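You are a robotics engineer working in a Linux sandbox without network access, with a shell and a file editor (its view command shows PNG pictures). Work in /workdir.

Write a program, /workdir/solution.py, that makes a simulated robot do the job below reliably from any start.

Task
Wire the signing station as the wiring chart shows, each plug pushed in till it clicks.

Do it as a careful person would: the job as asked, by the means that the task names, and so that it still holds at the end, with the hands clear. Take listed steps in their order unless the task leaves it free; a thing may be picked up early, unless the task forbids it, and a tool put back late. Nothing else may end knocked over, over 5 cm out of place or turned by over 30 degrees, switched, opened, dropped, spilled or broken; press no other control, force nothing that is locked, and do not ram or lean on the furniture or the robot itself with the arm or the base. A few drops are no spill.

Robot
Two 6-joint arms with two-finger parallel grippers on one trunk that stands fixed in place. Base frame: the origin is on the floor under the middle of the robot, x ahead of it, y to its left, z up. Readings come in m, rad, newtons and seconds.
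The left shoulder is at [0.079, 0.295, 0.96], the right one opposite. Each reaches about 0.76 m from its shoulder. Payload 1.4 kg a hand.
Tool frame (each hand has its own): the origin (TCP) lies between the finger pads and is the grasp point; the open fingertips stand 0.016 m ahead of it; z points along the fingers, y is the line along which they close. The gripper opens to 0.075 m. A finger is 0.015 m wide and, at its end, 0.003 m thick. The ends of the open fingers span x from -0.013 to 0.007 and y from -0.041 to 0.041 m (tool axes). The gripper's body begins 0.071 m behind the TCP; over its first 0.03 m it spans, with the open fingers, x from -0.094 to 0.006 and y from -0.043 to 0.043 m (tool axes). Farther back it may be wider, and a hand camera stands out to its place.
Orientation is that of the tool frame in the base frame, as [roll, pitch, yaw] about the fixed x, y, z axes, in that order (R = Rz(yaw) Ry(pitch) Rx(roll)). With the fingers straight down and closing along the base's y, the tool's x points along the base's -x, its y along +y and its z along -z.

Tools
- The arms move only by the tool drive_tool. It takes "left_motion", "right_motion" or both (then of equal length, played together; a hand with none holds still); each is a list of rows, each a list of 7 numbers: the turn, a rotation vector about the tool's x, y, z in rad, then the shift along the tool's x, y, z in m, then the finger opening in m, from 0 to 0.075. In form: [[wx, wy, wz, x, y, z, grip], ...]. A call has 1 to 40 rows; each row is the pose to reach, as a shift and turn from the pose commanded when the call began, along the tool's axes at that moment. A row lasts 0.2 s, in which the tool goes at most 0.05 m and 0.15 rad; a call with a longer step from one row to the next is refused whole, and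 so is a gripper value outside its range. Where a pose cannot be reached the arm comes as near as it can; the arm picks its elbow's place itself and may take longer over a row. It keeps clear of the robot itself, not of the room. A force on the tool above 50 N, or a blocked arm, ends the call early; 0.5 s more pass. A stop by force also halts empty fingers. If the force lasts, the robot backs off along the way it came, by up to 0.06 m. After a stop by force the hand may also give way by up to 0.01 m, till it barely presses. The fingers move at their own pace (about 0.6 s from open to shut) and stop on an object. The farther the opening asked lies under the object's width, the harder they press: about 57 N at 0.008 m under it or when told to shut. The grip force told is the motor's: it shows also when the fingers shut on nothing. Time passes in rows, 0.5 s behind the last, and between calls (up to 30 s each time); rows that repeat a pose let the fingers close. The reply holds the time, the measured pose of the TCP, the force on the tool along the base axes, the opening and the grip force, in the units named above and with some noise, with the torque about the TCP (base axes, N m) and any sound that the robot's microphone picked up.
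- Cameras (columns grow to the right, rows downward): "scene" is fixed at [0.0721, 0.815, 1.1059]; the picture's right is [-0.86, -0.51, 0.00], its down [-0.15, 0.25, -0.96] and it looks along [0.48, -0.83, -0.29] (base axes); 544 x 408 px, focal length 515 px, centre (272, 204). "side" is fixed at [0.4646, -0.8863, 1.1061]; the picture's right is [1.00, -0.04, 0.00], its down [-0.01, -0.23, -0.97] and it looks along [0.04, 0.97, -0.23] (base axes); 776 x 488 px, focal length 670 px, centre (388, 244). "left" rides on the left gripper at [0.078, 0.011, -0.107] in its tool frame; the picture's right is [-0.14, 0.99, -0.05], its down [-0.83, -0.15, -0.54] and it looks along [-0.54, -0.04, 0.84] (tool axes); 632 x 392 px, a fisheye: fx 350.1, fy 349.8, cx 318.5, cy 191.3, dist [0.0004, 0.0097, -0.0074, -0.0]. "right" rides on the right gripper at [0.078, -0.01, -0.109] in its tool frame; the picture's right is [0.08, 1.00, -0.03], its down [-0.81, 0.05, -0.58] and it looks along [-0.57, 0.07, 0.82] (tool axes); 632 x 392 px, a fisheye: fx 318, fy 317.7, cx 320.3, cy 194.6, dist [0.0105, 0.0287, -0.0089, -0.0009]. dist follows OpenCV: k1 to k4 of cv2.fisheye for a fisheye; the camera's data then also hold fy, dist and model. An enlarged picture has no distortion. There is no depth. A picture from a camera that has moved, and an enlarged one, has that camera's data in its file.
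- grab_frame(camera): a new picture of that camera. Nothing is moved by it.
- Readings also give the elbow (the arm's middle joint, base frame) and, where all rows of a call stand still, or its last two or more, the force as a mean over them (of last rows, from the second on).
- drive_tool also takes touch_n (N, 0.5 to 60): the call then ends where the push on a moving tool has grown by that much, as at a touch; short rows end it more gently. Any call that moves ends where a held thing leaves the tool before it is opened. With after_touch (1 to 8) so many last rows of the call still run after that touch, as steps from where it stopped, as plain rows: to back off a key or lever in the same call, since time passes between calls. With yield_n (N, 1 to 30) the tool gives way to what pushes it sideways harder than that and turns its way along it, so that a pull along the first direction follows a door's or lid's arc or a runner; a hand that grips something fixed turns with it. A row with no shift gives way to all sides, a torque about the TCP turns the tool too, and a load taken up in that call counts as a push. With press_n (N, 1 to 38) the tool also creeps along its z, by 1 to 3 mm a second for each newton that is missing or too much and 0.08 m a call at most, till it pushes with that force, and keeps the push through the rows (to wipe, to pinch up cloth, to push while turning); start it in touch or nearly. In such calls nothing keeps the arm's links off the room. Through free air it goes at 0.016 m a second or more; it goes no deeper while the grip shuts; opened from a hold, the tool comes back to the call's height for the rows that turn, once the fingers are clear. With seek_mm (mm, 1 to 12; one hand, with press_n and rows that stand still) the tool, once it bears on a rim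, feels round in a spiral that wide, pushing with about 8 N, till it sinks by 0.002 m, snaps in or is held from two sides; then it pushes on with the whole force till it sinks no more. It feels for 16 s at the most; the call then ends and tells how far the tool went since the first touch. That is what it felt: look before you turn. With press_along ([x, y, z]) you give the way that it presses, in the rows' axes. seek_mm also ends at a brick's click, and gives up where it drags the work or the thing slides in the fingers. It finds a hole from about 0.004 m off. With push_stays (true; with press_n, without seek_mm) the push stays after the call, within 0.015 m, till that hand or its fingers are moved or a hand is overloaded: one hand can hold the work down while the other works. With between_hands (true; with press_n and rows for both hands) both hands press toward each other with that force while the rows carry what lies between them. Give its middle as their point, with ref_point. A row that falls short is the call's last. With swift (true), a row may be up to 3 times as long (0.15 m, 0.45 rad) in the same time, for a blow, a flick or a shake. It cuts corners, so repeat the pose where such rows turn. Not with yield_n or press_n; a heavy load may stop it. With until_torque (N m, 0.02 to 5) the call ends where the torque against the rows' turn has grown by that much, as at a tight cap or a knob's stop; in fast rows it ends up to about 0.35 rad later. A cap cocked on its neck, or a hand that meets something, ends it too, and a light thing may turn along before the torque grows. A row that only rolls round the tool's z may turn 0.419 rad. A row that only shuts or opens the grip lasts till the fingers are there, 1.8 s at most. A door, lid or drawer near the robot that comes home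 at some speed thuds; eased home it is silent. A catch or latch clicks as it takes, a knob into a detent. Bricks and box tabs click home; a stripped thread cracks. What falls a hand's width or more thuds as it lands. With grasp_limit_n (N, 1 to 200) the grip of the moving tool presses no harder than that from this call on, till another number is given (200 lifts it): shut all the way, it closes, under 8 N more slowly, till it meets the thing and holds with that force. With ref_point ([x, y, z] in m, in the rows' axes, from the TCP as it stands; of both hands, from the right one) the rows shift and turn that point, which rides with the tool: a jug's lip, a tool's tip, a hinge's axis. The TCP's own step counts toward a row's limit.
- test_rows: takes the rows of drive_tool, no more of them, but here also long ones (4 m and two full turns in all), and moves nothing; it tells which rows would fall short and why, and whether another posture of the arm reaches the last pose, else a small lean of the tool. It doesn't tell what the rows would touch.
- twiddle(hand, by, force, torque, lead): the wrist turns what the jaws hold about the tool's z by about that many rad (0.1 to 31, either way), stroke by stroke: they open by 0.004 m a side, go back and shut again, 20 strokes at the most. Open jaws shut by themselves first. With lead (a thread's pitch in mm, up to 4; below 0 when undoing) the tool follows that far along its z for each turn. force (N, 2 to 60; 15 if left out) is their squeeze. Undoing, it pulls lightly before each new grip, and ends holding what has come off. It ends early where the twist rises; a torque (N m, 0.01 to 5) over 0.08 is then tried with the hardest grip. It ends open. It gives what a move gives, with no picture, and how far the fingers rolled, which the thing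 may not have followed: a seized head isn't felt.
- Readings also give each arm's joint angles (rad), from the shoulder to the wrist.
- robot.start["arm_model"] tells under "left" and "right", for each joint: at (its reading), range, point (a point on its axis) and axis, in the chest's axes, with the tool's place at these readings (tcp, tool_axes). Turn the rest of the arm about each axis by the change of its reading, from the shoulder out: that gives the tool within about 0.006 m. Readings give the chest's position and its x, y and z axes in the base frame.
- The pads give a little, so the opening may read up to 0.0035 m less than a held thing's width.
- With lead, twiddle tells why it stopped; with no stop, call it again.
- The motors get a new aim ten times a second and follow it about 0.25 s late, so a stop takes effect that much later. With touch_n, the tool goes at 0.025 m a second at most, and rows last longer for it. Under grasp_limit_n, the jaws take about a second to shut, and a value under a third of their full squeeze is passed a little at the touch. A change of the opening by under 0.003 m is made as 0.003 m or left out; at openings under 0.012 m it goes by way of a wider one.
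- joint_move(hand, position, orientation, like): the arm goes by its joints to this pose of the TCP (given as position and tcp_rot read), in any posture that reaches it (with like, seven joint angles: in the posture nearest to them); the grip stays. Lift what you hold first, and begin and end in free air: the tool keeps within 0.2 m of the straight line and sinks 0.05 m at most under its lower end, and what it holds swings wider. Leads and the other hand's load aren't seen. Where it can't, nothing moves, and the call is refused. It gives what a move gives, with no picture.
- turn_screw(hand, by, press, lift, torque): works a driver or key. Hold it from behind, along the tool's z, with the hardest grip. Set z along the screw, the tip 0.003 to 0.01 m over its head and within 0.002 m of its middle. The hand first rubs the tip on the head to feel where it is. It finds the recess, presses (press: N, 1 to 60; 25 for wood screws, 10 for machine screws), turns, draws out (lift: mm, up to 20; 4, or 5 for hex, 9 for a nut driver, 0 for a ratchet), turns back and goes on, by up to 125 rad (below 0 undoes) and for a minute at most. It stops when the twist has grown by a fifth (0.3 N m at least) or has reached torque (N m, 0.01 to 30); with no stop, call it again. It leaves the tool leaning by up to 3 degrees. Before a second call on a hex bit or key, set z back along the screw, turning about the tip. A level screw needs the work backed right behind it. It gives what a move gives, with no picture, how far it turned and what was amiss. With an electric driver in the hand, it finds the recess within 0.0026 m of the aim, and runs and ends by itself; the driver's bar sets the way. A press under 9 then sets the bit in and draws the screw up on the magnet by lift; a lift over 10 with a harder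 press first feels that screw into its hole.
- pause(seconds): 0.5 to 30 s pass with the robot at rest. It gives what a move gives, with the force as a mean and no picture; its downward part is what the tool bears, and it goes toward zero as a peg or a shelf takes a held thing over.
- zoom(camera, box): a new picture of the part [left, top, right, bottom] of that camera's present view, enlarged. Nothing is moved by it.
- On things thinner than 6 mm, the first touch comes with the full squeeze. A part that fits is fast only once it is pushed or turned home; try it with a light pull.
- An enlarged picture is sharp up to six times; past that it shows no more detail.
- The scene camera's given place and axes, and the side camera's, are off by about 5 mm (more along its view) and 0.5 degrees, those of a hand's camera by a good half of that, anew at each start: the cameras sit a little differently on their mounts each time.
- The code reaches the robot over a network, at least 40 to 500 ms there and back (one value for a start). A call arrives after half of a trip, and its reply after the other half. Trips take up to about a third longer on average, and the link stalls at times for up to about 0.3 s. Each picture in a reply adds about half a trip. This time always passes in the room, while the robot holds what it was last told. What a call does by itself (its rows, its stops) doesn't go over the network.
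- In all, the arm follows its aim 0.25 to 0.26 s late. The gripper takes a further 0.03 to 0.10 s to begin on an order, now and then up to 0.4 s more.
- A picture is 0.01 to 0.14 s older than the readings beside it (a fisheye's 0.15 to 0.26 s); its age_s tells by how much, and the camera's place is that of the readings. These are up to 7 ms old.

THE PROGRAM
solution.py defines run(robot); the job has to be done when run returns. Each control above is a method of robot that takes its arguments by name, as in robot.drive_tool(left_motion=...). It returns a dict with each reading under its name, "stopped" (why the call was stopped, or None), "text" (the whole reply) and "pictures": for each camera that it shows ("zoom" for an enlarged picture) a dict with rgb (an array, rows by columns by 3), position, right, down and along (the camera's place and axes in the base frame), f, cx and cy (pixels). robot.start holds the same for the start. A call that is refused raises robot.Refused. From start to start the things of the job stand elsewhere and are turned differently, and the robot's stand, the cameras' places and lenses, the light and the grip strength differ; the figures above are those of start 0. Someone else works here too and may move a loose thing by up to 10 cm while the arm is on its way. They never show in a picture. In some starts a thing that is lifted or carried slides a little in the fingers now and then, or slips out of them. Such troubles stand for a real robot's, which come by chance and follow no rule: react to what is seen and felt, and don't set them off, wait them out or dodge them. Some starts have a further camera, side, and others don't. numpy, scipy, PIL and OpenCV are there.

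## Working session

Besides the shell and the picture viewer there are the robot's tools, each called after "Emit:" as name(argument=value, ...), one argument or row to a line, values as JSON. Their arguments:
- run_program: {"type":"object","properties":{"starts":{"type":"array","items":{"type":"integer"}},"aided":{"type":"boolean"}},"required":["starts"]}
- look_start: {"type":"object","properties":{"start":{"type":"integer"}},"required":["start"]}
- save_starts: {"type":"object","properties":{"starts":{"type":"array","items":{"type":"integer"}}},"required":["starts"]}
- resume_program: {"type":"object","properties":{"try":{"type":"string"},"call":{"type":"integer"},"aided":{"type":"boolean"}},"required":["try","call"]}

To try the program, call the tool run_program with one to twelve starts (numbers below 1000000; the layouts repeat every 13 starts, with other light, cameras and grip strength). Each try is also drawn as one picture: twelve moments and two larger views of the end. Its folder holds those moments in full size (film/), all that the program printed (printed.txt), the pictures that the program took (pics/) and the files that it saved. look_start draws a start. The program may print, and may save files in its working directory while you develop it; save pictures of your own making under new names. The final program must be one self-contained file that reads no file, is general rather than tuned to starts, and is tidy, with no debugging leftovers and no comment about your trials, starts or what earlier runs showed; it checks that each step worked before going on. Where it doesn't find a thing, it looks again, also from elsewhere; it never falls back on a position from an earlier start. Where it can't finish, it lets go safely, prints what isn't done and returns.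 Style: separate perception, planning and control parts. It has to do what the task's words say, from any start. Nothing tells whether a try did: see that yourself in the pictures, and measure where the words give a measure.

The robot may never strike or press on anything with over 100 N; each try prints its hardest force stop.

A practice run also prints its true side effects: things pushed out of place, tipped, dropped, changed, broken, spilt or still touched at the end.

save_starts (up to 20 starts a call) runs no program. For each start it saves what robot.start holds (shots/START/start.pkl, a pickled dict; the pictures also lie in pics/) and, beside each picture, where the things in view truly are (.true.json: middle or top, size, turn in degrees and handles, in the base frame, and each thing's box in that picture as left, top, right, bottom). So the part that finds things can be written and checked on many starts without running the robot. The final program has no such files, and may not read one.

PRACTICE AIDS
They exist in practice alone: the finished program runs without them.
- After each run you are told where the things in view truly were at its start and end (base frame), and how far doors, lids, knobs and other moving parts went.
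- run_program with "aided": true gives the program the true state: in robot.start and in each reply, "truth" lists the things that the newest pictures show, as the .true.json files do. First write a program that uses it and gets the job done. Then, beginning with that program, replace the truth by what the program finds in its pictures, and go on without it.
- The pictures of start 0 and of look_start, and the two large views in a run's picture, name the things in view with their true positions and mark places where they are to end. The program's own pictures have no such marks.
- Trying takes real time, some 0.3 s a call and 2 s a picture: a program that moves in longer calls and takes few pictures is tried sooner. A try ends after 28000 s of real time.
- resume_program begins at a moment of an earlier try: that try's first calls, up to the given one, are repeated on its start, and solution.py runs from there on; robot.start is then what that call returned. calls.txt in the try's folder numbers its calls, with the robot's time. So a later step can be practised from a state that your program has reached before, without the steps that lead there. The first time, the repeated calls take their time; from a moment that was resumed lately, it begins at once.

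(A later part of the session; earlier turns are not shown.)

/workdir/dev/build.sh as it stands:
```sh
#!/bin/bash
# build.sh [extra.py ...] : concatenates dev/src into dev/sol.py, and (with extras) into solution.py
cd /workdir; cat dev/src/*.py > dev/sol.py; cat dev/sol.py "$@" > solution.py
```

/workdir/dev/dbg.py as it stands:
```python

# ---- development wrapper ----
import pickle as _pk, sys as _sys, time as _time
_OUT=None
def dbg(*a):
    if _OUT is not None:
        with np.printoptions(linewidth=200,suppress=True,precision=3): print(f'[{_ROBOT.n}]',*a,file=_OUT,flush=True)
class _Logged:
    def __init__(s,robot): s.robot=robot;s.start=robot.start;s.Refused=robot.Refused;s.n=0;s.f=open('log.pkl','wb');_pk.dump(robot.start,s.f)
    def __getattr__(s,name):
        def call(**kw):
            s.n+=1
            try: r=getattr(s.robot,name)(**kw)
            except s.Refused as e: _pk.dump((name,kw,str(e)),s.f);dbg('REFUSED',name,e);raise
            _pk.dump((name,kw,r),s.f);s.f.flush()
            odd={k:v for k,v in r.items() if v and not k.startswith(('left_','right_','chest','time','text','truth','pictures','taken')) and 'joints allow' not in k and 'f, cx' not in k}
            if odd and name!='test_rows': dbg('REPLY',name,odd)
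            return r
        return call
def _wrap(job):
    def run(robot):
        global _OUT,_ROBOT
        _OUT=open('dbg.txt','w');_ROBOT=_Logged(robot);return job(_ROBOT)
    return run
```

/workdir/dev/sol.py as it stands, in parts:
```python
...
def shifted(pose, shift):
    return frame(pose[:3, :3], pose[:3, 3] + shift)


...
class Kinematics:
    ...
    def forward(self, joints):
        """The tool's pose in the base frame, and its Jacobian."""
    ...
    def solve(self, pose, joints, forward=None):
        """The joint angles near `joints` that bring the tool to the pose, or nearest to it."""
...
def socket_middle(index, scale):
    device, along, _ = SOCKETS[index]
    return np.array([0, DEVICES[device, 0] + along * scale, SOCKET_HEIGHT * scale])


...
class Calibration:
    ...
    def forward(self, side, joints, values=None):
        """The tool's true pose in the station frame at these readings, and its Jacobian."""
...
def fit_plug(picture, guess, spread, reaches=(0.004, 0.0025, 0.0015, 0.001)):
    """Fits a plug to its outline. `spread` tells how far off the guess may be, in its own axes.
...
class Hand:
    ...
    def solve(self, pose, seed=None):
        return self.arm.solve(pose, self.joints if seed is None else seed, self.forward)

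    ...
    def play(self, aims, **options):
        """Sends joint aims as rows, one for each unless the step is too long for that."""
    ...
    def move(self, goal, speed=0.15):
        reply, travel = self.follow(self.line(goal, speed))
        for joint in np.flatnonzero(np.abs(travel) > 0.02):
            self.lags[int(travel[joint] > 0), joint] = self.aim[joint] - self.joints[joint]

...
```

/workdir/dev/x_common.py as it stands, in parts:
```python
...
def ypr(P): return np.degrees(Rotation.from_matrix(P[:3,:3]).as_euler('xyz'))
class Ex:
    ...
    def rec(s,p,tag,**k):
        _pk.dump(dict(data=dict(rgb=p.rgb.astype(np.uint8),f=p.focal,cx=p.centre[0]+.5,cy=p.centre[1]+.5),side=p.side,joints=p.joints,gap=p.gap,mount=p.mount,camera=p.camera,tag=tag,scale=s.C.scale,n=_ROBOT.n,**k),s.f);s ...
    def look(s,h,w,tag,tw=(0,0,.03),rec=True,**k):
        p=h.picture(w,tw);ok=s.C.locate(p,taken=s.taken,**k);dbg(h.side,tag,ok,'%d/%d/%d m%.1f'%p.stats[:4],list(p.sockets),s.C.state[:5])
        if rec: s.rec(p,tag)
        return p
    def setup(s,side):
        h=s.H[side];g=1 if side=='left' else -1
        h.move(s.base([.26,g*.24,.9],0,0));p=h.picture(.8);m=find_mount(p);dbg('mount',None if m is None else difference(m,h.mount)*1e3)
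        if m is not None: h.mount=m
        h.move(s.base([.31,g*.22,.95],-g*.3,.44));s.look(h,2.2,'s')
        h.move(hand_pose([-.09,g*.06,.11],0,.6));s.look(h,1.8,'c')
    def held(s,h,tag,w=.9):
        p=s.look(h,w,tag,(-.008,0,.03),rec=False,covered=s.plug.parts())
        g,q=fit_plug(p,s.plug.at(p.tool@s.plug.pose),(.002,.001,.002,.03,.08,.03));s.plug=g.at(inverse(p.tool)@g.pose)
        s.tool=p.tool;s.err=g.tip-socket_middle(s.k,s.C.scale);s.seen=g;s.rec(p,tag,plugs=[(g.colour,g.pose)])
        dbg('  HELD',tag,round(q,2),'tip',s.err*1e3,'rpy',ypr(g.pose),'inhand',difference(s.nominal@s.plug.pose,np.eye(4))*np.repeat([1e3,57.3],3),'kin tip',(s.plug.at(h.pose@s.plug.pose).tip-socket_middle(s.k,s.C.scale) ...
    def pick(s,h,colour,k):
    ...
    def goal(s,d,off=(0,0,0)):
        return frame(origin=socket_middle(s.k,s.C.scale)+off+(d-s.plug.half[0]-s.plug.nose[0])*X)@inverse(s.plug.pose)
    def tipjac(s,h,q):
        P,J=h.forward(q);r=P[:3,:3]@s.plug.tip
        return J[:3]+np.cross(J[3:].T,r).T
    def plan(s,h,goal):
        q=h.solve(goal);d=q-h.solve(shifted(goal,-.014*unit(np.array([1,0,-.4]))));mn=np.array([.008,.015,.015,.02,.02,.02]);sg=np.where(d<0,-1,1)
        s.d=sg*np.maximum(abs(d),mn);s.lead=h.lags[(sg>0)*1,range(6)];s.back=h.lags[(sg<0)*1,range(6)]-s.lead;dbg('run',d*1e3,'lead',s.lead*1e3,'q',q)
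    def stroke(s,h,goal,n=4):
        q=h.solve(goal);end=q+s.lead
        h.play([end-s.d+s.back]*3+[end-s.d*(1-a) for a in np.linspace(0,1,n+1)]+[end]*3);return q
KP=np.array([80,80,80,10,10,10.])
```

```bash
cd /workdir && cat > dev/x3.py <<'E'
@_wrap
def run(robot):
    E=Ex(robot);side=SIDE;h=E.H[side];E.setup(side)
    for colour,k in JOBS:
        E.pick(h,colour,k)
        h.move(E.goal(-.03),.08);E.held(h,'off30',1.2)
        E.plan(h,E.goal(-.004))
        for off in ((0,0,-.005),(0,0,0)):
            for i in range(6):
                q=E.stroke(h,E.goal(-.004,off));E.held(h,'dry',1.2);e=q-h.solve(E.tool);dbg('   jerr',e*1e3,'lag',(h.aim-h.joints)*1e3)
                E.lead=E.lead+e*(.8 if i<1 else .4)
                if abs(E.err-off)[1:].max()<(.0007 if not any(off) else .002): break
            a0=h.aim.copy();q0=h.joints.copy();P0=h.pose
            for x,F in ((0,1),(.003,2),(.006,4),(.008,7))+(((.01,10),(.012,14),(.014,18),(.016,22),(.016,26),(.012,10),(.01,0)) if not any(off) else ((0,0),)):
                q=h.solve(shifted(P0,x*X));aim=a0+q-q0+E.tipjac(h,q).T@(F*X)/KP
                try: r=h.play(list(np.linspace(h.aim,aim,3)[1:])+[aim]*3)
                except Setback as e: dbg(e);break
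                dbg('PUSH',x*1e3,F,'aim-q',(h.aim-h.joints)*1e3,'dq',(h.joints-q)*1e3,'tau',h.arm.forward(h.joints)[1].T@np.r_[r[side+'_mean force'],r[side+'_wrist_torque']]);E.held(h,'push',1.2)
        h.grip=.035;h.play([h.aim]*4);E.held(h,'open',1.2);h.move(shifted(h.pose,(-.01,0,.04)),.05);p=E.look(h,1.2,'end',rec=False);g,q=fit_plug(p,E.seen,(.003,.002,.002,.1,.1,.1));dbg('HELD end',q,(g.tip-socket_middle(k,E.C.scale))*1e3,ypr(g.pose));E.rec(p,'end',plugs=[(colour,g.pose)]);E.taken.append(k)
SIDE='right';JOBS=[('blue',6),('red',7)]
E
sed -i "s/_pk.dump(dict(data=/_pk.dump(dict(aim=s.H[p.side].aim,data=/" dev/x_common.py
cat > dev/lg.sh <<'E'
#!/bin/bash
# lg.sh PATTERN dirs...
p=$1;shift;for d in "$@"; do echo == $d; grep -E "$p" $d/dbg.txt | sed -E 's/ +/ /g; s/(\.[0-9]{1})[0-9]+/\1/g; s/gap 0.0//; s/inhand/ih/; s/\[ /[/g; s/ \]/]/g' | cut -c1-240; done
E
chmod +x dev/lg.sh; dev/build.sh dev/dbg.py dev/x_common.py dev/x3.py
```

```text
(no output)
```

Emit:
run_program(
  starts=[0],
)

```text
start 0: the program ran to its end; ended at 192 s after 110 calls; force stops 0; side effects: none; picture: runs/011_start0/film.png
truly, at the start (base frame, m): white lead middle [0.279, 0.134, 0.741]; white plug middle [0.427, 0.011, 0.743], turned -75.0 degrees; white plug middle [0.339, 0.348, 0.743], turned -45.0 degrees; yellow lead middle [0.377, 0.261, 0.741]; yellow plug middle [0.428, 0.187, 0.744], turned -108.0 degrees; yellow plug middle [0.463, 0.299, 0.744], turned -100.0 degrees; red lead middle [0.358, -0.11, 0.74]; red plug middle [0.407, 0.068, 0.743], turned -65.0 degrees; red plug middle [0.525, -0.189, 0.743], turned -65.0 degrees; blue lead middle [0.414, -0.107, 0.741]; blue plug middle [0.449, -0.013, 0.745], turned -51.0 degrees; blue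 plug middle [0.499, -0.117, 0.745], turned -50.0 degrees
truly, at the end (base frame, m): white lead middle [0.28, 0.134, 0.741]; white plug middle [0.427, 0.011, 0.743], turned -75.0 degrees; white plug middle [0.339, 0.348, 0.743], turned -45.0 degrees; yellow lead middle [0.377, 0.261, 0.741]; yellow plug middle [0.428, 0.187, 0.744], turned -108.0 degrees; yellow plug middle [0.463, 0.299, 0.744], turned -100.0 degrees; red lead middle [0.403, -0.105, 0.747]; red plug middle [0.407, 0.068, 0.743], turned -65.0 degrees; red plug middle [0.602, -0.205, 0.776], turned -78.0 degrees; blue lead middle [0.473, -0.062, 0.753]; blue plug middle [0.479, 0.034, 0.745], turned -42.0 degrees; blue plug middle [0.579, -0.084, 0.776], turned -78.0 degrees; water jug middle [0.73, -0.416, 0.843], turned -166.0 degrees
```

```bash
cd /workdir && dev/lg.sh "HELD|REPLY|PUSH|run" runs/011_start0
```

```text
== runs/011_start0
[16] HELD closed 0.8 tip [-77.2 -2.7 -33.2] rpy [0.5 3.7 28.2] ih [0.3 -0.2 1.7 -0.0 3.2 0.1] kin tip [-77.2 -2.7 -33.2]  F [-2.1 -0.7 4.3]
[18] HELD lifted 0.9 tip [-81.9 -5.1 -8.9] rpy [0.3 3.7 28.2] ih [0.4 -0.1 1.4 -0.0 2.0 0.3] kin tip [-82.1 -5.5 -9.2]  F [-0.3 0.1 -2.1]
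[20] HELD off30 0.7 tip [-32.3 -3.3 -1.7] rpy [-0.1 0.4 -0.1] ih [0.9 -0.1 1.1 0.0 2.1 0.2] kin tip [-32.3 -2.6 -1.9]  F [-3.8 -1.3 0.3]
[20] run [-5.6 58.8 -90.1 30.3 -2.5 -5.0] lead [-3.3 25.5 -21.3 14.1 -9.7 -12.2] q [0.4 0.9 1.2 0.4 1.6 0.2]
[22] HELD dry 1.0 tip [-4.4 2.4 -4.5] rpy [0.1 -0.5 0.5] ih [0.2 -0.1 1.6 0.3 1.2 0.4] kin tip [-4.3 0.9 -4.6]  F [-4.2 -0.9 0.9]
[24] HELD dry 1.0 tip [-5.7 -0.0 -4.6] rpy [0.0 0.0 -0.1] ih [-0.1 -0.2 1.9 0.2 1.5 0.3] kin tip [-5.7 -1.2 -4.7]  F [-4.2 -1.4 0.4]
[25] PUSH 0.0 1 aim-q [-4.0 20.3 -17.1 -7.0 -3.1 -8.6] dq [-0.1 7.7 -20.4 6.2 -0.3 -1.2] tau [0.1 0.4 0.9 0.7 -0.0 0.0]
[26] HELD push 0.9 tip [-2.3 0.1 -3.3] rpy [0.0 0.1 -0.2] ih [-0.3 -0.2 2.0 0.1 1.8 0.1] kin tip [-2.0 -0.7 -3.3]  F [-3.0 -0.5 0.1]
[27] PUSH 3.0 2 aim-q [-6.6 22.5 -28.4 -33.2 -1.7 -9.1] dq [1.0 3.1 -13.3 8.7 1.4 -0.7] tau [0.2 0.8 2.0 1.5 -0.0 -0.0]
[28] HELD push 1.0 tip [-2.0 0.2 -3.4] rpy [0.0 0.4 -0.1] ih [-0.4 -0.2 2.1 0.2 1.8 0.2] kin tip [-1.3 -0.7 -3.3]  F [-6.8 -0.0 0.1]
[29] PUSH 6.0 4 aim-q [-8.8 17.3 -30.9 -96.5 7.7 -6.5] dq [0.6 3.7 -19.0 24.7 -1.6 -3.3] tau [0.5 0.9 2.8 2.3 -0.1 -0.0]
[30] HELD push 0.9 tip [-1.8 0.4 -3.7] rpy [-0.0 1.1 0.1] ih [-0.4 -0.2 2.0 0.2 1.7 0.1] kin tip [-0.5 -0.9 -3.4]  F [-9.8 -0.8 1.1]
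[31] PUSH 8.0 7 aim-q [-13.6 12.1 -42.9 -174.7 16.1 -7.4] dq [1.5 1.8 -19.3 31.7 -0.4 -2.4] tau [0.6 1.6 3.9 3.1 -0.1 -0.0]
[32] HELD push 1.0 tip [-1.9 0.4 -3.6] rpy [-0.2 1.4 0.0] ih [-0.5 -0.2 2.1 0.2 1.6 0.2] kin tip [-0.0 -0.8 -2.7]  F [-13.8 -0.8 2.3]
[33] PUSH 0.0 0 aim-q [-3.6 1.2 4.8 -13.8 -4.1 -2.6] dq [0.6 29.1 -38.2 36.8 -2.6 -7.2] tau [0.0 -0.4 -0.5 -0.2 0.0 0.0]
[34] HELD push 0.9 tip [-7.3 -0.3 -12.9] rpy [-0.0 2.6 0.6] ih [-0.2 -0.1 2.1 0.3 2.3 0.8] kin tip [-7.3 -0.5 -12.6]  F [1.0 1.0 0.4]
[36] HELD dry 0.9 tip [-3.4 -0.6 0.7] rpy [0.0 -2.4 -0.5] ih [-0.6 -0.2 1.8 0.6 0.0 0.3] kin tip [-3.7 -1.1 0.5]  F [-4.0 -1.5 0.3]
[38] HELD dry 1.0 tip [-3.5 -0.0 -0.4] rpy [-0.0 2.0 -0.0] ih [-0.3 -0.2 2.0 0.4 1.7 0.2] kin tip [-3.8 -0.5 -0.6]  F [-5.1 -1.3 0.6]
[39] PUSH 0.0 1 aim-q [-4.8 17.9 -9.3 -18.6 -5.5 -9.4] dq [-0.2 -0.9 -4.2 -1.0 0.9 0.8] tau [0.2 0.6 1.2 1.0 -0.0 -0.0]
[40] HELD push 1.0 tip [-1.9 -0.0 0.9] rpy [-0.0 2.6 0.0] ih [-0.3 -0.2 2.2 0.4 2.6 0.3] kin tip [-2.0 -0.6 0.7]  F [-3.4 -0.6 0.]
[41] PUSH 3.0 2 aim-q [-5.9 18.3 -19.6 -36.5 -2.5 -10.1] dq [-0.4 -3.6 1.9 -7.1 1.3 1.5] tau [0.1 0.9 2.1 1.6 -0.0 -0.0]
[42] HELD push 1.0 tip [0.4 -0.2 0.6] rpy [0.0 2.0 -0.1] ih [-0.5 -0.2 2.1 0.5 2.1 0.1] kin tip [0.6 -0.9 0.5]  F [-7.1 -0.7 0.7]
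[43] PUSH 6.0 4 aim-q [-8.2 16.2 -33.9 -78.7 5.4 -10.4] dq [-0.8 -6.2 8.3 -12.9 -0.2 1.8] tau [0.2 1.3 2.7 2.1 -0.0 -0.0]
[44] HELD push 0.5 tip [3.2 -0.1 0.1] rpy [0.3 2.0 -0.0] ih [-0.5 -0.2 2.1 0.7 2.2 0.2] kin tip [3.9 -0.7 0.9]  F [-9.1 -0.7 0.7]
[45] PUSH 8.0 7 aim-q [-13.1 11.9 -50.7 -143.6 12.5 -10.0] dq [0.1 -8.8 13.2 -20.0 2.5 1.4] tau [0.5 1.5 3.1 2.5 -0.1 -0.]
[46] HELD push 0.8 tip [5.2 -0.4 1.4] rpy [0.2 0.4 -0.5] ih [-0.4 -0.4 2.7 0.6 0.7 -0.1] kin tip [6.3 -1.2 2.5]  F [-10.4 0.0 1.1]
[47] PUSH 10.0 10 aim-q [-16.7 3.7 -58.6 -217.2 21.1 -9.4] dq [-0.2 -7.3 9.5 -17.3 3.3 0.5] tau [0.9 2.7 4.8 3.7 -0.3 -0.0]
[48] HELD push 0.8 tip [9.1 -1.4 3.3] rpy [0.2 -0.3 -0.7] ih [-0.5 -0.4 2.8 0.6 0.2 -0.3] kin tip [9.1 -1.4 3.3]  F [-16.1 -0.7 -1.1]
[49] REPLY drive_tool {'heard': 'snap'}
[49] PUSH 12.0 14 aim-q [-20.4 -11.6 -61.6 -312.4 32.9 -10.0] dq [-1.7 -1.0 -2.8 -17.3 4.2 0.8] tau [1.2 3.6 6.1 4.7 -0.4 -0.0]
[50] HELD push 0.7 tip [14.0 -1.3 1.9] rpy [0.0 2.3 -0.2] ih [-0.5 -0.2 2.2 0.4 3.3 0.3] kin tip [14.0 -1.3 1.9]  F [-16.3 -1.6 -0.6]
[51] PUSH 14.0 18 aim-q [-26.3 -16.2 -86.6 -403.2 44.2 -7.4] dq [-1.1 -6.1 6.4 -25.7 6.5 -1.2] tau [1.7 4.0 7.2 5.6 -0.4 -0.0]
[52] HELD push 0.7 tip [15.8 -1.5 2.2] rpy [-0.1 2.3 -0.2] ih [-0.5 -0.2 2.2 0.3 3.4 0.2] kin tip [15.8 -1.5 2.2]  F [-21.2 -1.4 0.3]
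[53] PUSH 16.0 22 aim-q [-31.2 -17.5 -117.3 -488.1 57.2 -8.4] dq [-1.5 -14.1 21.9 -37.4 6.3 -0.2] tau [2.1 5.0 8.6 6.7 -0.6 -0.0]
[54] HELD push 0.8 tip [17.0 -1.6 2.8] rpy [-0.1 2.0 -0.3] ih [-0.5 -0.2 2.2 0.3 3.4 0.2] kin tip [17.0 -1.6 2.8]  F [-27.4 -2.0 0.2]
[55] REPLY drive_tool {'stopped': 'stopped in row 4 (right hand): the arm was blocked; the commanded pose is now the measured one', 'stops so far': 1, 'stopped in row 4 (right hand)': 'the arm was blocked; the commanded pose is now the meas
[56] REPLY drive_tool {'stops so far': 1}
[57] HELD open 0.7 tip [10.5 0.0 0.0] rpy [-0.7 2.0 0.1] ih [-1.7 -0.6 1.1 -0.2 2.5 0.2] kin tip [10.7 -0.4 0.2]  F [-2.7 0.1 0.5]
[58] REPLY drive_tool {'stops so far': 1}
[59] HELD end 0.8 [10.2 -0.2 0.6] [-0.9 3.3 0.0]
[60] REPLY drive_tool {'stops so far': 1}
[62] REPLY drive_tool {'stops so far': 1}
[64] REPLY drive_tool {'stops so far': 1}
[66] REPLY drive_tool {'stops so far': 1}
[68] REPLY drive_tool {'stops so far': 1}
[69] HELD closed 0.9 tip [-66.0 35.4 -32.9] rpy [0.0 3.1 12.8] ih [-2.7 -0.2 0.0 0.5 3.2 0.0] kin tip [-66.0 35.4 -32.9]  F [-0.0 0.5 1.]
[70] REPLY drive_tool {'stops so far': 1}
[71] HELD lifted 0.9 tip [-60.7 34.8 1.5] rpy [0.2 1.8 12.9] ih [-2.1 -0.1 -0.4 0.8 2.0 0.2] kin tip [-60.8 35.6 1.5]  F [-0.7 0.4 -0.8]
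[72] REPLY drive_tool {'stops so far': 1}
[73] HELD off30 0.9 tip [-29.0 3.0 2.3] rpy [0.2 0.3 -0.3] ih [-1.9 -0.0 -0.5 0.7 2.2 0.3] kin tip [-29.5 1.1 1.8]  F [-4.3 0.5 0.1]
[73] run [0.7 58.6 -89.2 29.9 0.3 0.6] lead [6.4 13.5 -5.7 38.1 9.2 1.4] q [0.1 0.9 1.3 0.4 1.5 -0.0]
[74] REPLY drive_tool {'stops so far': 1}
[75] HELD dry 0.9 tip [-8.4 -1.4 -4.5] rpy [-0.3 0.9 -0.1] ih [-2.8 -0.1 -0.0 0.5 2.6 0.2] kin tip [-8.8 -0.3 -5.2]  F [-4.5 0.0 0.5]
[76] REPLY drive_tool {'stops so far': 1}
[76] PUSH 0.0 1 aim-q [5.1 13.4 -5.9 1.5 6.4 1.7] dq [1.0 1.3 -8.3 -0.4 0.6 0.9] tau [-0.0 0.3 1.0 0.8 -0.0 -0.0]
[77] HELD push 0.9 tip [-5.9 -1.3 -2.9] rpy [-0.5 0.7 -0.1] ih [-3.0 -0.1 0.1 0.4 2.8 0.3] kin tip [-6.2 -0.3 -3.6]  F [-4.5 -0.7 1.6]
[78] REPLY drive_tool {'stops so far': 1}
[78] PUSH 3.0 2 aim-q [5.9 18.4 -16.2 -13.0 5.3 0.1] dq [0.4 -6.0 -2.3 -10.4 1.1 2.6] tau [-0.2 0.4 1.6 1.2 0.0 -0.0]
[79] HELD push 0.6 tip [-1.6 -1.6 0.6] rpy [-0.6 0.0 -0.5] ih [-3.3 -0.3 0.6 0.3 2.7 -0.0] kin tip [-1.8 -0.8 0.3]  F [-5.7 0.3 0.7]
[80] REPLY drive_tool {'stops so far': 1}
[80] PUSH 6.0 4 aim-q [6.3 15.2 -29.4 -66.1 2.8 -2.6] dq [0.4 -7.7 2.2 -6.1 2.3 5.3] tau [-0.3 1.1 2.8 2.1 0.1 -0.0]
[81] HELD push 0.6 tip [-1.4 -1.8 -0.9] rpy [-0.4 0.6 -0.7] ih [-3.5 -0.3 0.7 0.4 2.9 0.0] kin tip [-1.3 -0.8 -0.9]  F [-10.0 0.2 1.5]
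[82] REPLY drive_tool {'stops so far': 1}
[82] PUSH 8.0 7 aim-q [6.1 10.1 -43.2 -144.7 -1.5 -3.4] dq [1.3 -9.8 3.1 -1.0 4.8 6.1] tau [-0.1 1.3 3.4 2.7 0.0 0.0]
[83] HELD push 0.6 tip [-1.2 -1.9 -1.0] rpy [-0.6 0.9 -0.8] ih [-3.5 -0.3 0.7 0.3 2.9 -0.1] kin tip [-0.4 -1.2 -0.3]  F [-10.6 0.2 1.8]
[84] REPLY drive_tool {'stops so far': 1}
[84] PUSH 0.0 0 aim-q [4.6 -1.6 38.6 -1.2 2.8 -1.5] dq [1.2 18.8 -48.5 26.9 4.8 4.3] tau [-0.1 -2.5 -1.8 -0.6 0.0 -0.0]
[85] HELD push 0.6 tip [-2.4 -1.9 -1.1] rpy [-0.7 1.1 -0.7] ih [-3.6 -0.3 0.8 0.3 3.0 -0.0] kin tip [-2.8 -1.2 -1.7]  F [1.3 -0.6 5.4]
[86] REPLY drive_tool {'stops so far': 1}
[87] HELD dry 0.6 tip [-3.8 0.1 -0.8] rpy [-0.6 -0.2 -0.1] ih [-3.4 -0.3 0.6 -0.2 2.6 -0.1] kin tip [-4.2 0.6 -1.3]  F [-5.0 -0.3 1.]
[88] REPLY drive_tool {'stops so far': 1}
[89] HELD dry 0.7 tip [-4.2 0.8 -0.2] rpy [-0.0 -0.3 0.1] ih [-3.2 -0.3 0.5 -0.5 2.4 -0.1] kin tip [-4.7 1.1 -0.7]  F [-5.1 -0.2 0.6]
[90] REPLY drive_tool {'stops so far': 1}
[91] HELD dry 0.6 tip [-3.9 -0.0 0.4] rpy [-0.0 0.2 0.0] ih [-3.3 -0.2 0.4 -0.6 2.7 -0.0] kin tip [-4.3 0.2 -0.1]  F [-4.8 -0.1 0.5]
[92] REPLY drive_tool {'stops so far': 1}
[92] PUSH 0.0 1 aim-q [5.9 13.3 -8.5 3.9 7.6 0.2] dq [0.9 1.4 -6.6 0.7 0.8 1.2] tau [-0.0 0.3 1.1 0.8 0.0 -0.0]
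[93] HELD push 0.8 tip [-1.9 -0.4 2.4] rpy [0.1 -2.1 -0.6] ih [-3.0 -0.4 0.7 -0.4 0.5 -0.6] kin tip [-2.3 0.0 1.9]  F [-4.2 -0.0 0.3]
[94] REPLY drive_tool {'stops so far': 1}
[94] PUSH 3.0 2 aim-q [6.5 12.9 -18.6 -17.9 7.1 0.4] dq [0.6 -0.3 -0.7 -1.4 0.7 0.9] tau [-0.1 0.9 2.0 1.5 0.0 -0.0]
[95] HELD push 0.7 tip [-0.1 -0.5 1.6] rpy [0.2 -1.9 -0.5] ih [-3.0 -0.4 0.6 -0.2 0.6 -0.6] kin tip [-0.2 -0.3 1.4]  F [-7.4 0.0 0.7]
[96] REPLY drive_tool {'stops so far': 1}
[96] PUSH 6.0 4 aim-q [7.1 11.2 -30.0 -70.4 6.6 -1.3] dq [0.5 -3.3 2.1 2.4 0.1 2.6] tau [-0.2 1.4 3.0 2.2 0.0 -0.0]
[97] HELD push 0.7 tip [0.9 -0.4 0.9] rpy [0.1 -0.6 -0.5] ih [-3.1 -0.3 0.5 -0.4 1.6 -0.4] kin tip [1.1 -0.0 1.1]  F [-10.2 0.4 0.2]
[98] REPLY drive_tool {'stops so far': 1}
[98] PUSH 8.0 7 aim-q [7.5 4.8 -42.6 -142.5 5.1 -1.5] dq [0.8 -4.0 2.0 1.4 0.0 2.6] tau [-0.1 1.8 4.0 2.9 -0.0 -0.0]
[99] HELD push 0.8 tip [2.9 -0.5 1.3] rpy [0.0 -1.4 -0.5] ih [-3.0 -0.3 0.5 -0.5 0.8 -0.5] kin tip [3.4 0.1 1.8]  F [-13.3 0.1 0.6]
[100] REPLY drive_tool {'stops so far': 1}
[100] PUSH 10.0 10 aim-q [8.0 3.4 -65.0 -206.6 1.5 -1.7] dq [1.0 -9.6 12.0 -6.9 2.0 2.6] tau [-0.2 2.6 5.1 3.8 0.0 -0.0]
[101] HELD push 0.8 tip [4.5 -0.9 1.7] rpy [0.0 -2.7 -1.0] ih [-2.7 -0.4 0.6 -0.5 -0.2 -0.9] kin tip [5.5 -0.4 2.9]  F [-15.4 -0.2 -0.3]
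[102] REPLY drive_tool {'heard': 'snap', 'stops so far': 1}
[102] PUSH 12.0 14 aim-q [8.9 -8.3 -79.2 -289.7 -1.1 -3.2] dq [1.0 -7.0 9.7 -20.1 2.3 3.6] tau [-0.2 3.6 6.5 4.7 0.0 -0.0]
[103] HELD push 0.9 tip [10.1 -0.9 0.3] rpy [-0.1 -1.1 -0.8] ih [-2.3 -0.3 -0.1 -0.6 1.9 -0.7] kin tip [11.4 -0.1 1.8]  F [-20.1 -0.2 0.3]
[104] REPLY drive_tool {'stops so far': 1}
[104] PUSH 14.0 18 aim-q [9.0 -13.2 -103.2 -386.6 -5.2 -2.6] dq [1.9 -11.8 17.0 -23.2 4.1 3.0] tau [-0.3 4.3 8.1 6.0 0.0 -0.0]
[105] HELD push 0.9 tip [13.1 0.1 2.0] rpy [-0.0 -1.7 -0.5] ih [-1.7 -0.2 -0.5 -0.5 1.6 -0.5] kin tip [13.1 0.1 2.0]  F [-24.6 0.2 -0.1]
[106] REPLY drive_tool {'stopped': 'stopped in row 5 (right hand): the arm was blocked; the commanded pose is now the measured one', 'stops so far': 2, 'stopped in row 5 (right hand)': 'the arm was blocked; the commanded pose is now the mea
[107] REPLY drive_tool {'stops so far': 2}
[108] HELD open 0.9 tip [8.7 -0.1 0.5] rpy [-0.0 -0.3 -0.1] ih [-4.6 -0.1 -1.5 -0.4 2.3 -0.2] kin tip [8.2 0.0 -0.1]  F [-0.3 -0.0 0.]
[109] REPLY drive_tool {'stops so far': 2}
[110] HELD end 0.9 [7.3 -0.2 1.0] [-0.3 0.3 0.0]
```

```bash
cd /workdir && ls dev dev/src runs && wc -l dev/src/*.py && cat dev/build.sh
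```

```text
dev:
an1.py
an2.py
an3.py
an4.py
an5.py
an6.py
an7.py
an8.py
ba3.py
base.py
build.sh
dbg.py
edge.py
geo.py
kin.py
lg.sh
mont.py
pd.py
pv.py
sfm.py
sfm2.py
sol.py
sol_old.py
src
sw.py
t1.py
x1.py
x2.py
x3.py
x_common.py
x_sweep.py

dev/src:
a_geom.py
b_shapes.py
c_percept.py
d_plugs.py
e_plan.py
f_control.py

runs:
002_start6
003_start0
004_start0
005_start0
006_start0
007_start1
007_start11
007_start12
007_start2
007_start3
007_start5
007_start7
007_start9
008_start0
008_start11
008_start2
009_start0
009_start11
009_start2
010_start0
010_start11
010_start2
011_start0
  143 dev/src/a_geom.py
  136 dev/src/b_shapes.py
  350 dev/src/c_percept.py
   96 dev/src/d_plugs.py
   10 dev/src/e_plan.py
  112 dev/src/f_control.py
  847 total
#!/bin/bash
# build.sh [extra.py ...] : concatenates dev/src into dev/sol.py, and (with extras) into solution.py
cd /workdir; cat dev/src/*.py > dev/sol.py; cat dev/sol.py "$@" > solution.py
```

```bash
cd /workdir && cat dev/src/a_geom.py dev/src/b_shapes.py
```

```text
"""Wires the signing station as its chart shows, pushing every plug in till it clicks.

The arms' own readings are degrees off, so the hand cameras calibrate them against the row of
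devices, and all planning is done in the station frame: its origin lies on the table under the
middle of the hub's front, x points into the sockets, y to the left and z up.
"""
import itertools
from dataclasses import dataclass

import cv2
import numpy as np
from scipy import ndimage
from scipy.spatial import ConvexHull
from scipy.spatial.transform import Rotation

# ======================================================================================
# Geometry
# ======================================================================================

X, Y, Z = np.eye(3)


def rotation(vector):
    return cv2.Rodrigues(np.asarray(vector, float))[0]


def frame(axes=np.eye(3), origin=(0, 0, 0)):
    pose = np.eye(4)
    pose[:3, :3], pose[:3, 3] = axes, origin
    return pose


def inverse(pose):
    return frame(pose[:3, :3].T, -pose[:3, :3].T @ pose[:3, 3])


def apply(pose, points):
    return np.asarray(points, float) @ pose[:3, :3].T + pose[:3, 3]


def shifted(pose, shift):
    return frame(pose[:3, :3], pose[:3, 3] + shift)


def nudged(pose, step):
    """The pose shifted by step[:3] and turned about its own origin by step[3:]."""
    return frame(rotation(step[3:6]) @ pose[:3, :3], pose[:3, 3] + step[:3])


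def difference(pose, other):
    """The step that nudges `other` onto `pose`."""
    turn = Rotation.from_matrix(pose[:3, :3] @ other[:3, :3].T).as_rotvec()
    return np.r_[pose[:3, 3] - other[:3, 3], turn]


def squared_up(axes):
    return Rotation.from_matrix(np.asarray(axes, float)).as_matrix()


def unit(vectors):
    return vectors / np.maximum(np.linalg.norm(vectors, axis=-1, keepdims=True), 1e-12)


def ramp(values, low, high):
    return np.clip((values - low) / (high - low), 0, 1)


def heading(pose):
    return np.arctan2(pose[1, 0], pose[0, 0])


def grid(*ticks):
    return np.stack(np.meshgrid(*map(np.atleast_1d, ticks), indexing="ij"), -1).astype(float)


def cloud(*ticks):
    return grid(*ticks).reshape(-1, len(ticks))


def behind_box(points, eye, low, high):
    """Tells for each point whether the box lies between it and the eye."""
    ray = eye - points
    ray = np.where(np.abs(ray) < 1e-9, 1e-9, ray)
    a, b = (low - points) / ray, (high - points) / ray
    enter, leave = np.minimum(a, b).max(-1), np.maximum(a, b).min(-1)
    return (leave > np.maximum(enter, 0)) & (enter < 1)


def box_outline(low, high, radius, eye, spacing):
    """Samples of a rounded box's outline as the eye sees it: rows of (point, along, outward)."""
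    rays = cloud(*zip(low + radius, high - radius)) - eye
    view = np.linalg.svd(rays.mean(0, keepdims=True))[2]
    rim = rays[ConvexHull(rays @ view[1:].T / (rays @ view[:1].T)).vertices]
    following = np.roll(rim, -1, 0)
    outward = unit(np.cross(rim, following))
    outward *= -np.sign(outward @ rays.mean(0))[:, None]
    samples = []
    for start, end, out, previous in zip(rim, following, outward, np.roll(outward, 1, 0)):
        bend = unit(out + previous)
        samples.append((eye + start + radius * bend, np.cross(bend, unit(start)), bend))
        count = 1 + int(np.linalg.norm(np.cross(end, unit(start))) / spacing)
        samples += [(eye + start + share * (end - start) + radius * out, unit(end - start), out)
                    for share in (np.arange(count) + 0.5) / count]
    return np.array(samples)


class Kinematics:
    """One arm as its motors report it."""

    JOINTS = [0, 1, 3, 4, 5, 6]

    def __init__(self, start, side):
        model = start["arm_model"][side]
        chest = np.array(start["chest position"])
        self.rest = np.array(model["at"])[self.JOINTS]
        self.axes = unit(np.array(model["axis"])[self.JOINTS])
        self.points = np.array(model["point"])[self.JOINTS] + chest
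        self.limits = np.array(model["range"])[self.JOINTS].T
        self.tool = frame(squared_up(np.transpose(model["tool_axes"])), model["tcp"] + chest)

    def forward(self, joints):
        """The tool's pose in the base frame, and its Jacobian."""
        pose, axes, points = np.eye(4), [], []
        for axis, point, angle in zip(self.axes, self.points, joints - self.rest):
            axes.append(pose[:3, :3] @ axis)
            points.append(apply(pose, point))
            turn = rotation(axis * angle)
            pose = pose @ frame(turn, point - turn @ point)
        pose = pose @ self.tool
        return pose, np.c_[np.cross(axes, pose[:3, 3] - points), axes].T

    def solve(self, pose, joints, forward=None):
        """The joint angles near `joints` that bring the tool to the pose, or nearest to it."""
        for _ in range(60):
            reached, jacobian = (forward or self.forward)(joints)
            miss = difference(pose, reached)
            if np.abs(miss).max() < 1e-6:
                break
            step = np.linalg.solve(jacobian.T @ jacobian + 1e-5 * np.eye(6), jacobian.T @ miss)
            joints = np.clip(joints + step / max(1, np.abs(step).max() / 0.3), *self.limits)
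        return joints


# ======================================================================================
# Shapes of the equipment (m; sizes are multiplied by the measured scale)
# ======================================================================================

# Left to right: tablet, screen, hub, router, reader. Middle (y), width, depth.
DEVICES = np.array([(0.3147, 0.1142, 0.09), (0.18, 0.0953, 0.07), (0.0, 0.2005, 0.1),
                    (-0.185, 0.1048, 0.09), (-0.3073, 0.0807, 0.1)])
DEVICE_HEIGHT, DEVICE_RADIUS = 0.0577, 0.004

# Left to right: the device, the place along it (y) and the kind of each socket.
SOCKETS = [(0, 0, "usb"), (1, 0, "video"), (2, 0.072, "video"), (2, 0.024, "usb"),
           (2, -0.024, "usb"), (2, -0.072, "network"), (3, 0, "network"), (4, 0, "usb")]
SOCKET_HEIGHT, LABEL_HEIGHT = 0.0376, 0.018
RIMS = {"usb": (0.01343, 0.00613), "video": (0.01531, 0.00611), "network": (0.01315, 0.00952)}

# Length, width and height of a plug's body and of its metal nose.
KINDS = {"white": "usb", "red": "usb", "yellow": "video", "blue": "network"}
BODIES = {"usb": (0.0303, 0.017, 0.0104), "video": (0.0303, 0.01995, 0.01115),
          "network": (0.0303, 0.015, 0.01345)}
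NOSES = {"usb": (0.0085, 0.012, 0.0045), "video": (0.0085, 0.014, 0.0045),
         "network": (0.0125, 0.0117, 0.008)}
PLUG_RADIUS, BOOT_LENGTH, BOOT_RADII = 0.0016, 0.012, (0.0039, 0.0026)

# A finger in slices along the tool's z: z, least x, greatest x, thickness.
FINGER = np.array([(0.016, -0.005, 0.004, 0.003), (0.0, -0.018, 0.006, 0.0055),
                   (-0.02, -0.033, 0.007, 0.013), (-0.045, -0.06, 0.009, 0.025),
                   (-0.06, -0.094, 0.012, 0.03)])
PALM = [cloud((-0.094, 0.012), (-0.055, 0.055), (-0.05, -0.09)),
        cloud((-0.08, -0.015), (-0.035, 0.035), (-0.09, -0.16))]
FULLY_OPEN = 0.075


def device_boxes(scale):
    return [(y * Y - width / 2 * scale * Y, y * Y + np.array([depth, width / 2, DEVICE_HEIGHT]) * scale)
            for y, width, depth in DEVICES]


def socket_middle(index, scale):
    device, along, _ = SOCKETS[index]
    return np.array([0, DEVICES[device, 0] + along * scale, SOCKET_HEIGHT * scale])


def rim_outline(index, scale):
    """Samples along the light rim of a socket: rows of (point, along, outward)."""
    width, height = np.array(RIMS[SOCKETS[index][2]]) * scale
    middle, samples = socket_middle(index, scale), []
    for side in (-1, 1):
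        samples += [(middle + (0, share * width, side * height / 2), Y, side * Z)
                    for share in np.linspace(-0.36, 0.36, 5)]
        samples += [(middle + (0, side * width / 2, share * height), Z, side * Y)
                    for share in np.linspace(-0.22, 0.22, 3)]
    return np.array(samples)


def station_outline(eye, scale):
    """The parts of the devices' outlines that stand out against the table."""
    boxes, pieces, foot = device_boxes(scale), [], 0.3 * DEVICE_RADIUS
    for low, high in boxes:
        samples = box_outline(low - 0.01 * Z, high, DEVICE_RADIUS, eye, 0.003)
        pieces.append(samples[(samples[:, 0, 2] > DEVICE_RADIUS) & (samples[:, 0, 0] < 0.05)])
        feet = [(p, Y, -X) for p in cloud(0, np.arange(low[1] + 0.005, high[1] - 0.004, 0.004), foot)]
        for y, out in ((low[1], -Y), (high[1], Y)):
            feet += [(p, X, out) for p in cloud(np.arange(0.005, 0.05, 0.004), y, foot)]
        pieces.append(np.array(feet))
    samples = np.concatenate(pieces)
    beside = samples[:, 0] + 0.002 * samples[:, 2]
    ground = eye + (beside - eye) * (eye[2] / np.maximum(eye[2] - beside[:, 2:], 1e-3))
    shown = ground[:, 0] < 0.12
    for low, high in boxes:
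        shown &= ~behind_box(ground, eye, low + 3e-4, high - 3e-4)
        shown &= ~behind_box(samples[:, 0], eye, low + 0.0015, high - 0.0015)
    return samples[shown]


def finger_parts(gap):
    """Corner points of convex pieces that make up both fingers, in the tool frame."""
    return [np.array([(x, side * (gap / 2 + y), z) for z, back, front, thick in FINGER[k:k + 2]
                      for x in (back, front) for y in (0.0006, 0.0006 + thick)])
            for side in (1, -1) for k in range(len(FINGER) - 1)]


def in_fingers(points, gap, margin):
    """Tells for each point in the tool frame whether it lies in a finger or close to one."""
    x, y, z = np.moveaxis(points, -1, 0)
    back, front, thick = (np.interp(-z, -FINGER[:, 0], FINGER[:, k]) for k in (1, 2, 3))
    return ((z < FINGER[0, 0] + margin) & (back - 3 * margin < x) & (x < front + margin)
            & (np.abs(np.abs(y) - (gap + thick) / 2) < thick / 2 + margin))


@dataclass(eq=False)
class Plug:
    """A plug whose frame lies in the middle of its body, with x toward the nose and z up."""

    colour: str
    scale: float
    pose: np.ndarray = None

    @property
    def half(self):
        return np.array(BODIES[KINDS[self.colour]]) * self.scale / 2

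    @property
    def nose(self):
        return np.array(NOSES[KINDS[self.colour]]) * self.scale

    @property
    def middle(self):
        return self.pose[:3, 3]

    @property
    def tip(self):
        return apply(self.pose, (self.half[0] + self.nose[0]) * X)

    def at(self, pose):
        return Plug(self.colour, self.scale, pose)

    def parts(self):
        """Corner points of the body, the nose and the boot."""
        corners = cloud((-1, 1), (-1, 1), (-1, 1))
        boot = np.array([BOOT_LENGTH / 2, BOOT_RADII[0], BOOT_RADII[0]]) * self.scale
        return [apply(self.pose, part) for part in (
            corners * self.half, (corners + X) * self.nose / 2 + self.half * X,
            (corners - X) * boot - self.half * X)]

    def outline(self, eye):
        """The samples of the body's outline that the boot and the cord do not cross."""
        eye = apply(inverse(self.pose), eye)
        samples = box_outline(-self.half, self.half, PLUG_RADIUS * self.scale, eye, 0.0008)
        cord = np.array([self.half[0] + 0.03, 0.0052, 0.0052])
        beyond = samples[:, 0] + 0.06 * unit(samples[:, 0] - eye)
        samples = samples[~behind_box(beyond, eye, -cord, cord * (Y + Z) - self.half * X)]
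        samples = samples @ self.pose[:3, :3].T
        samples[:, 0] += self.middle
        return samples
```

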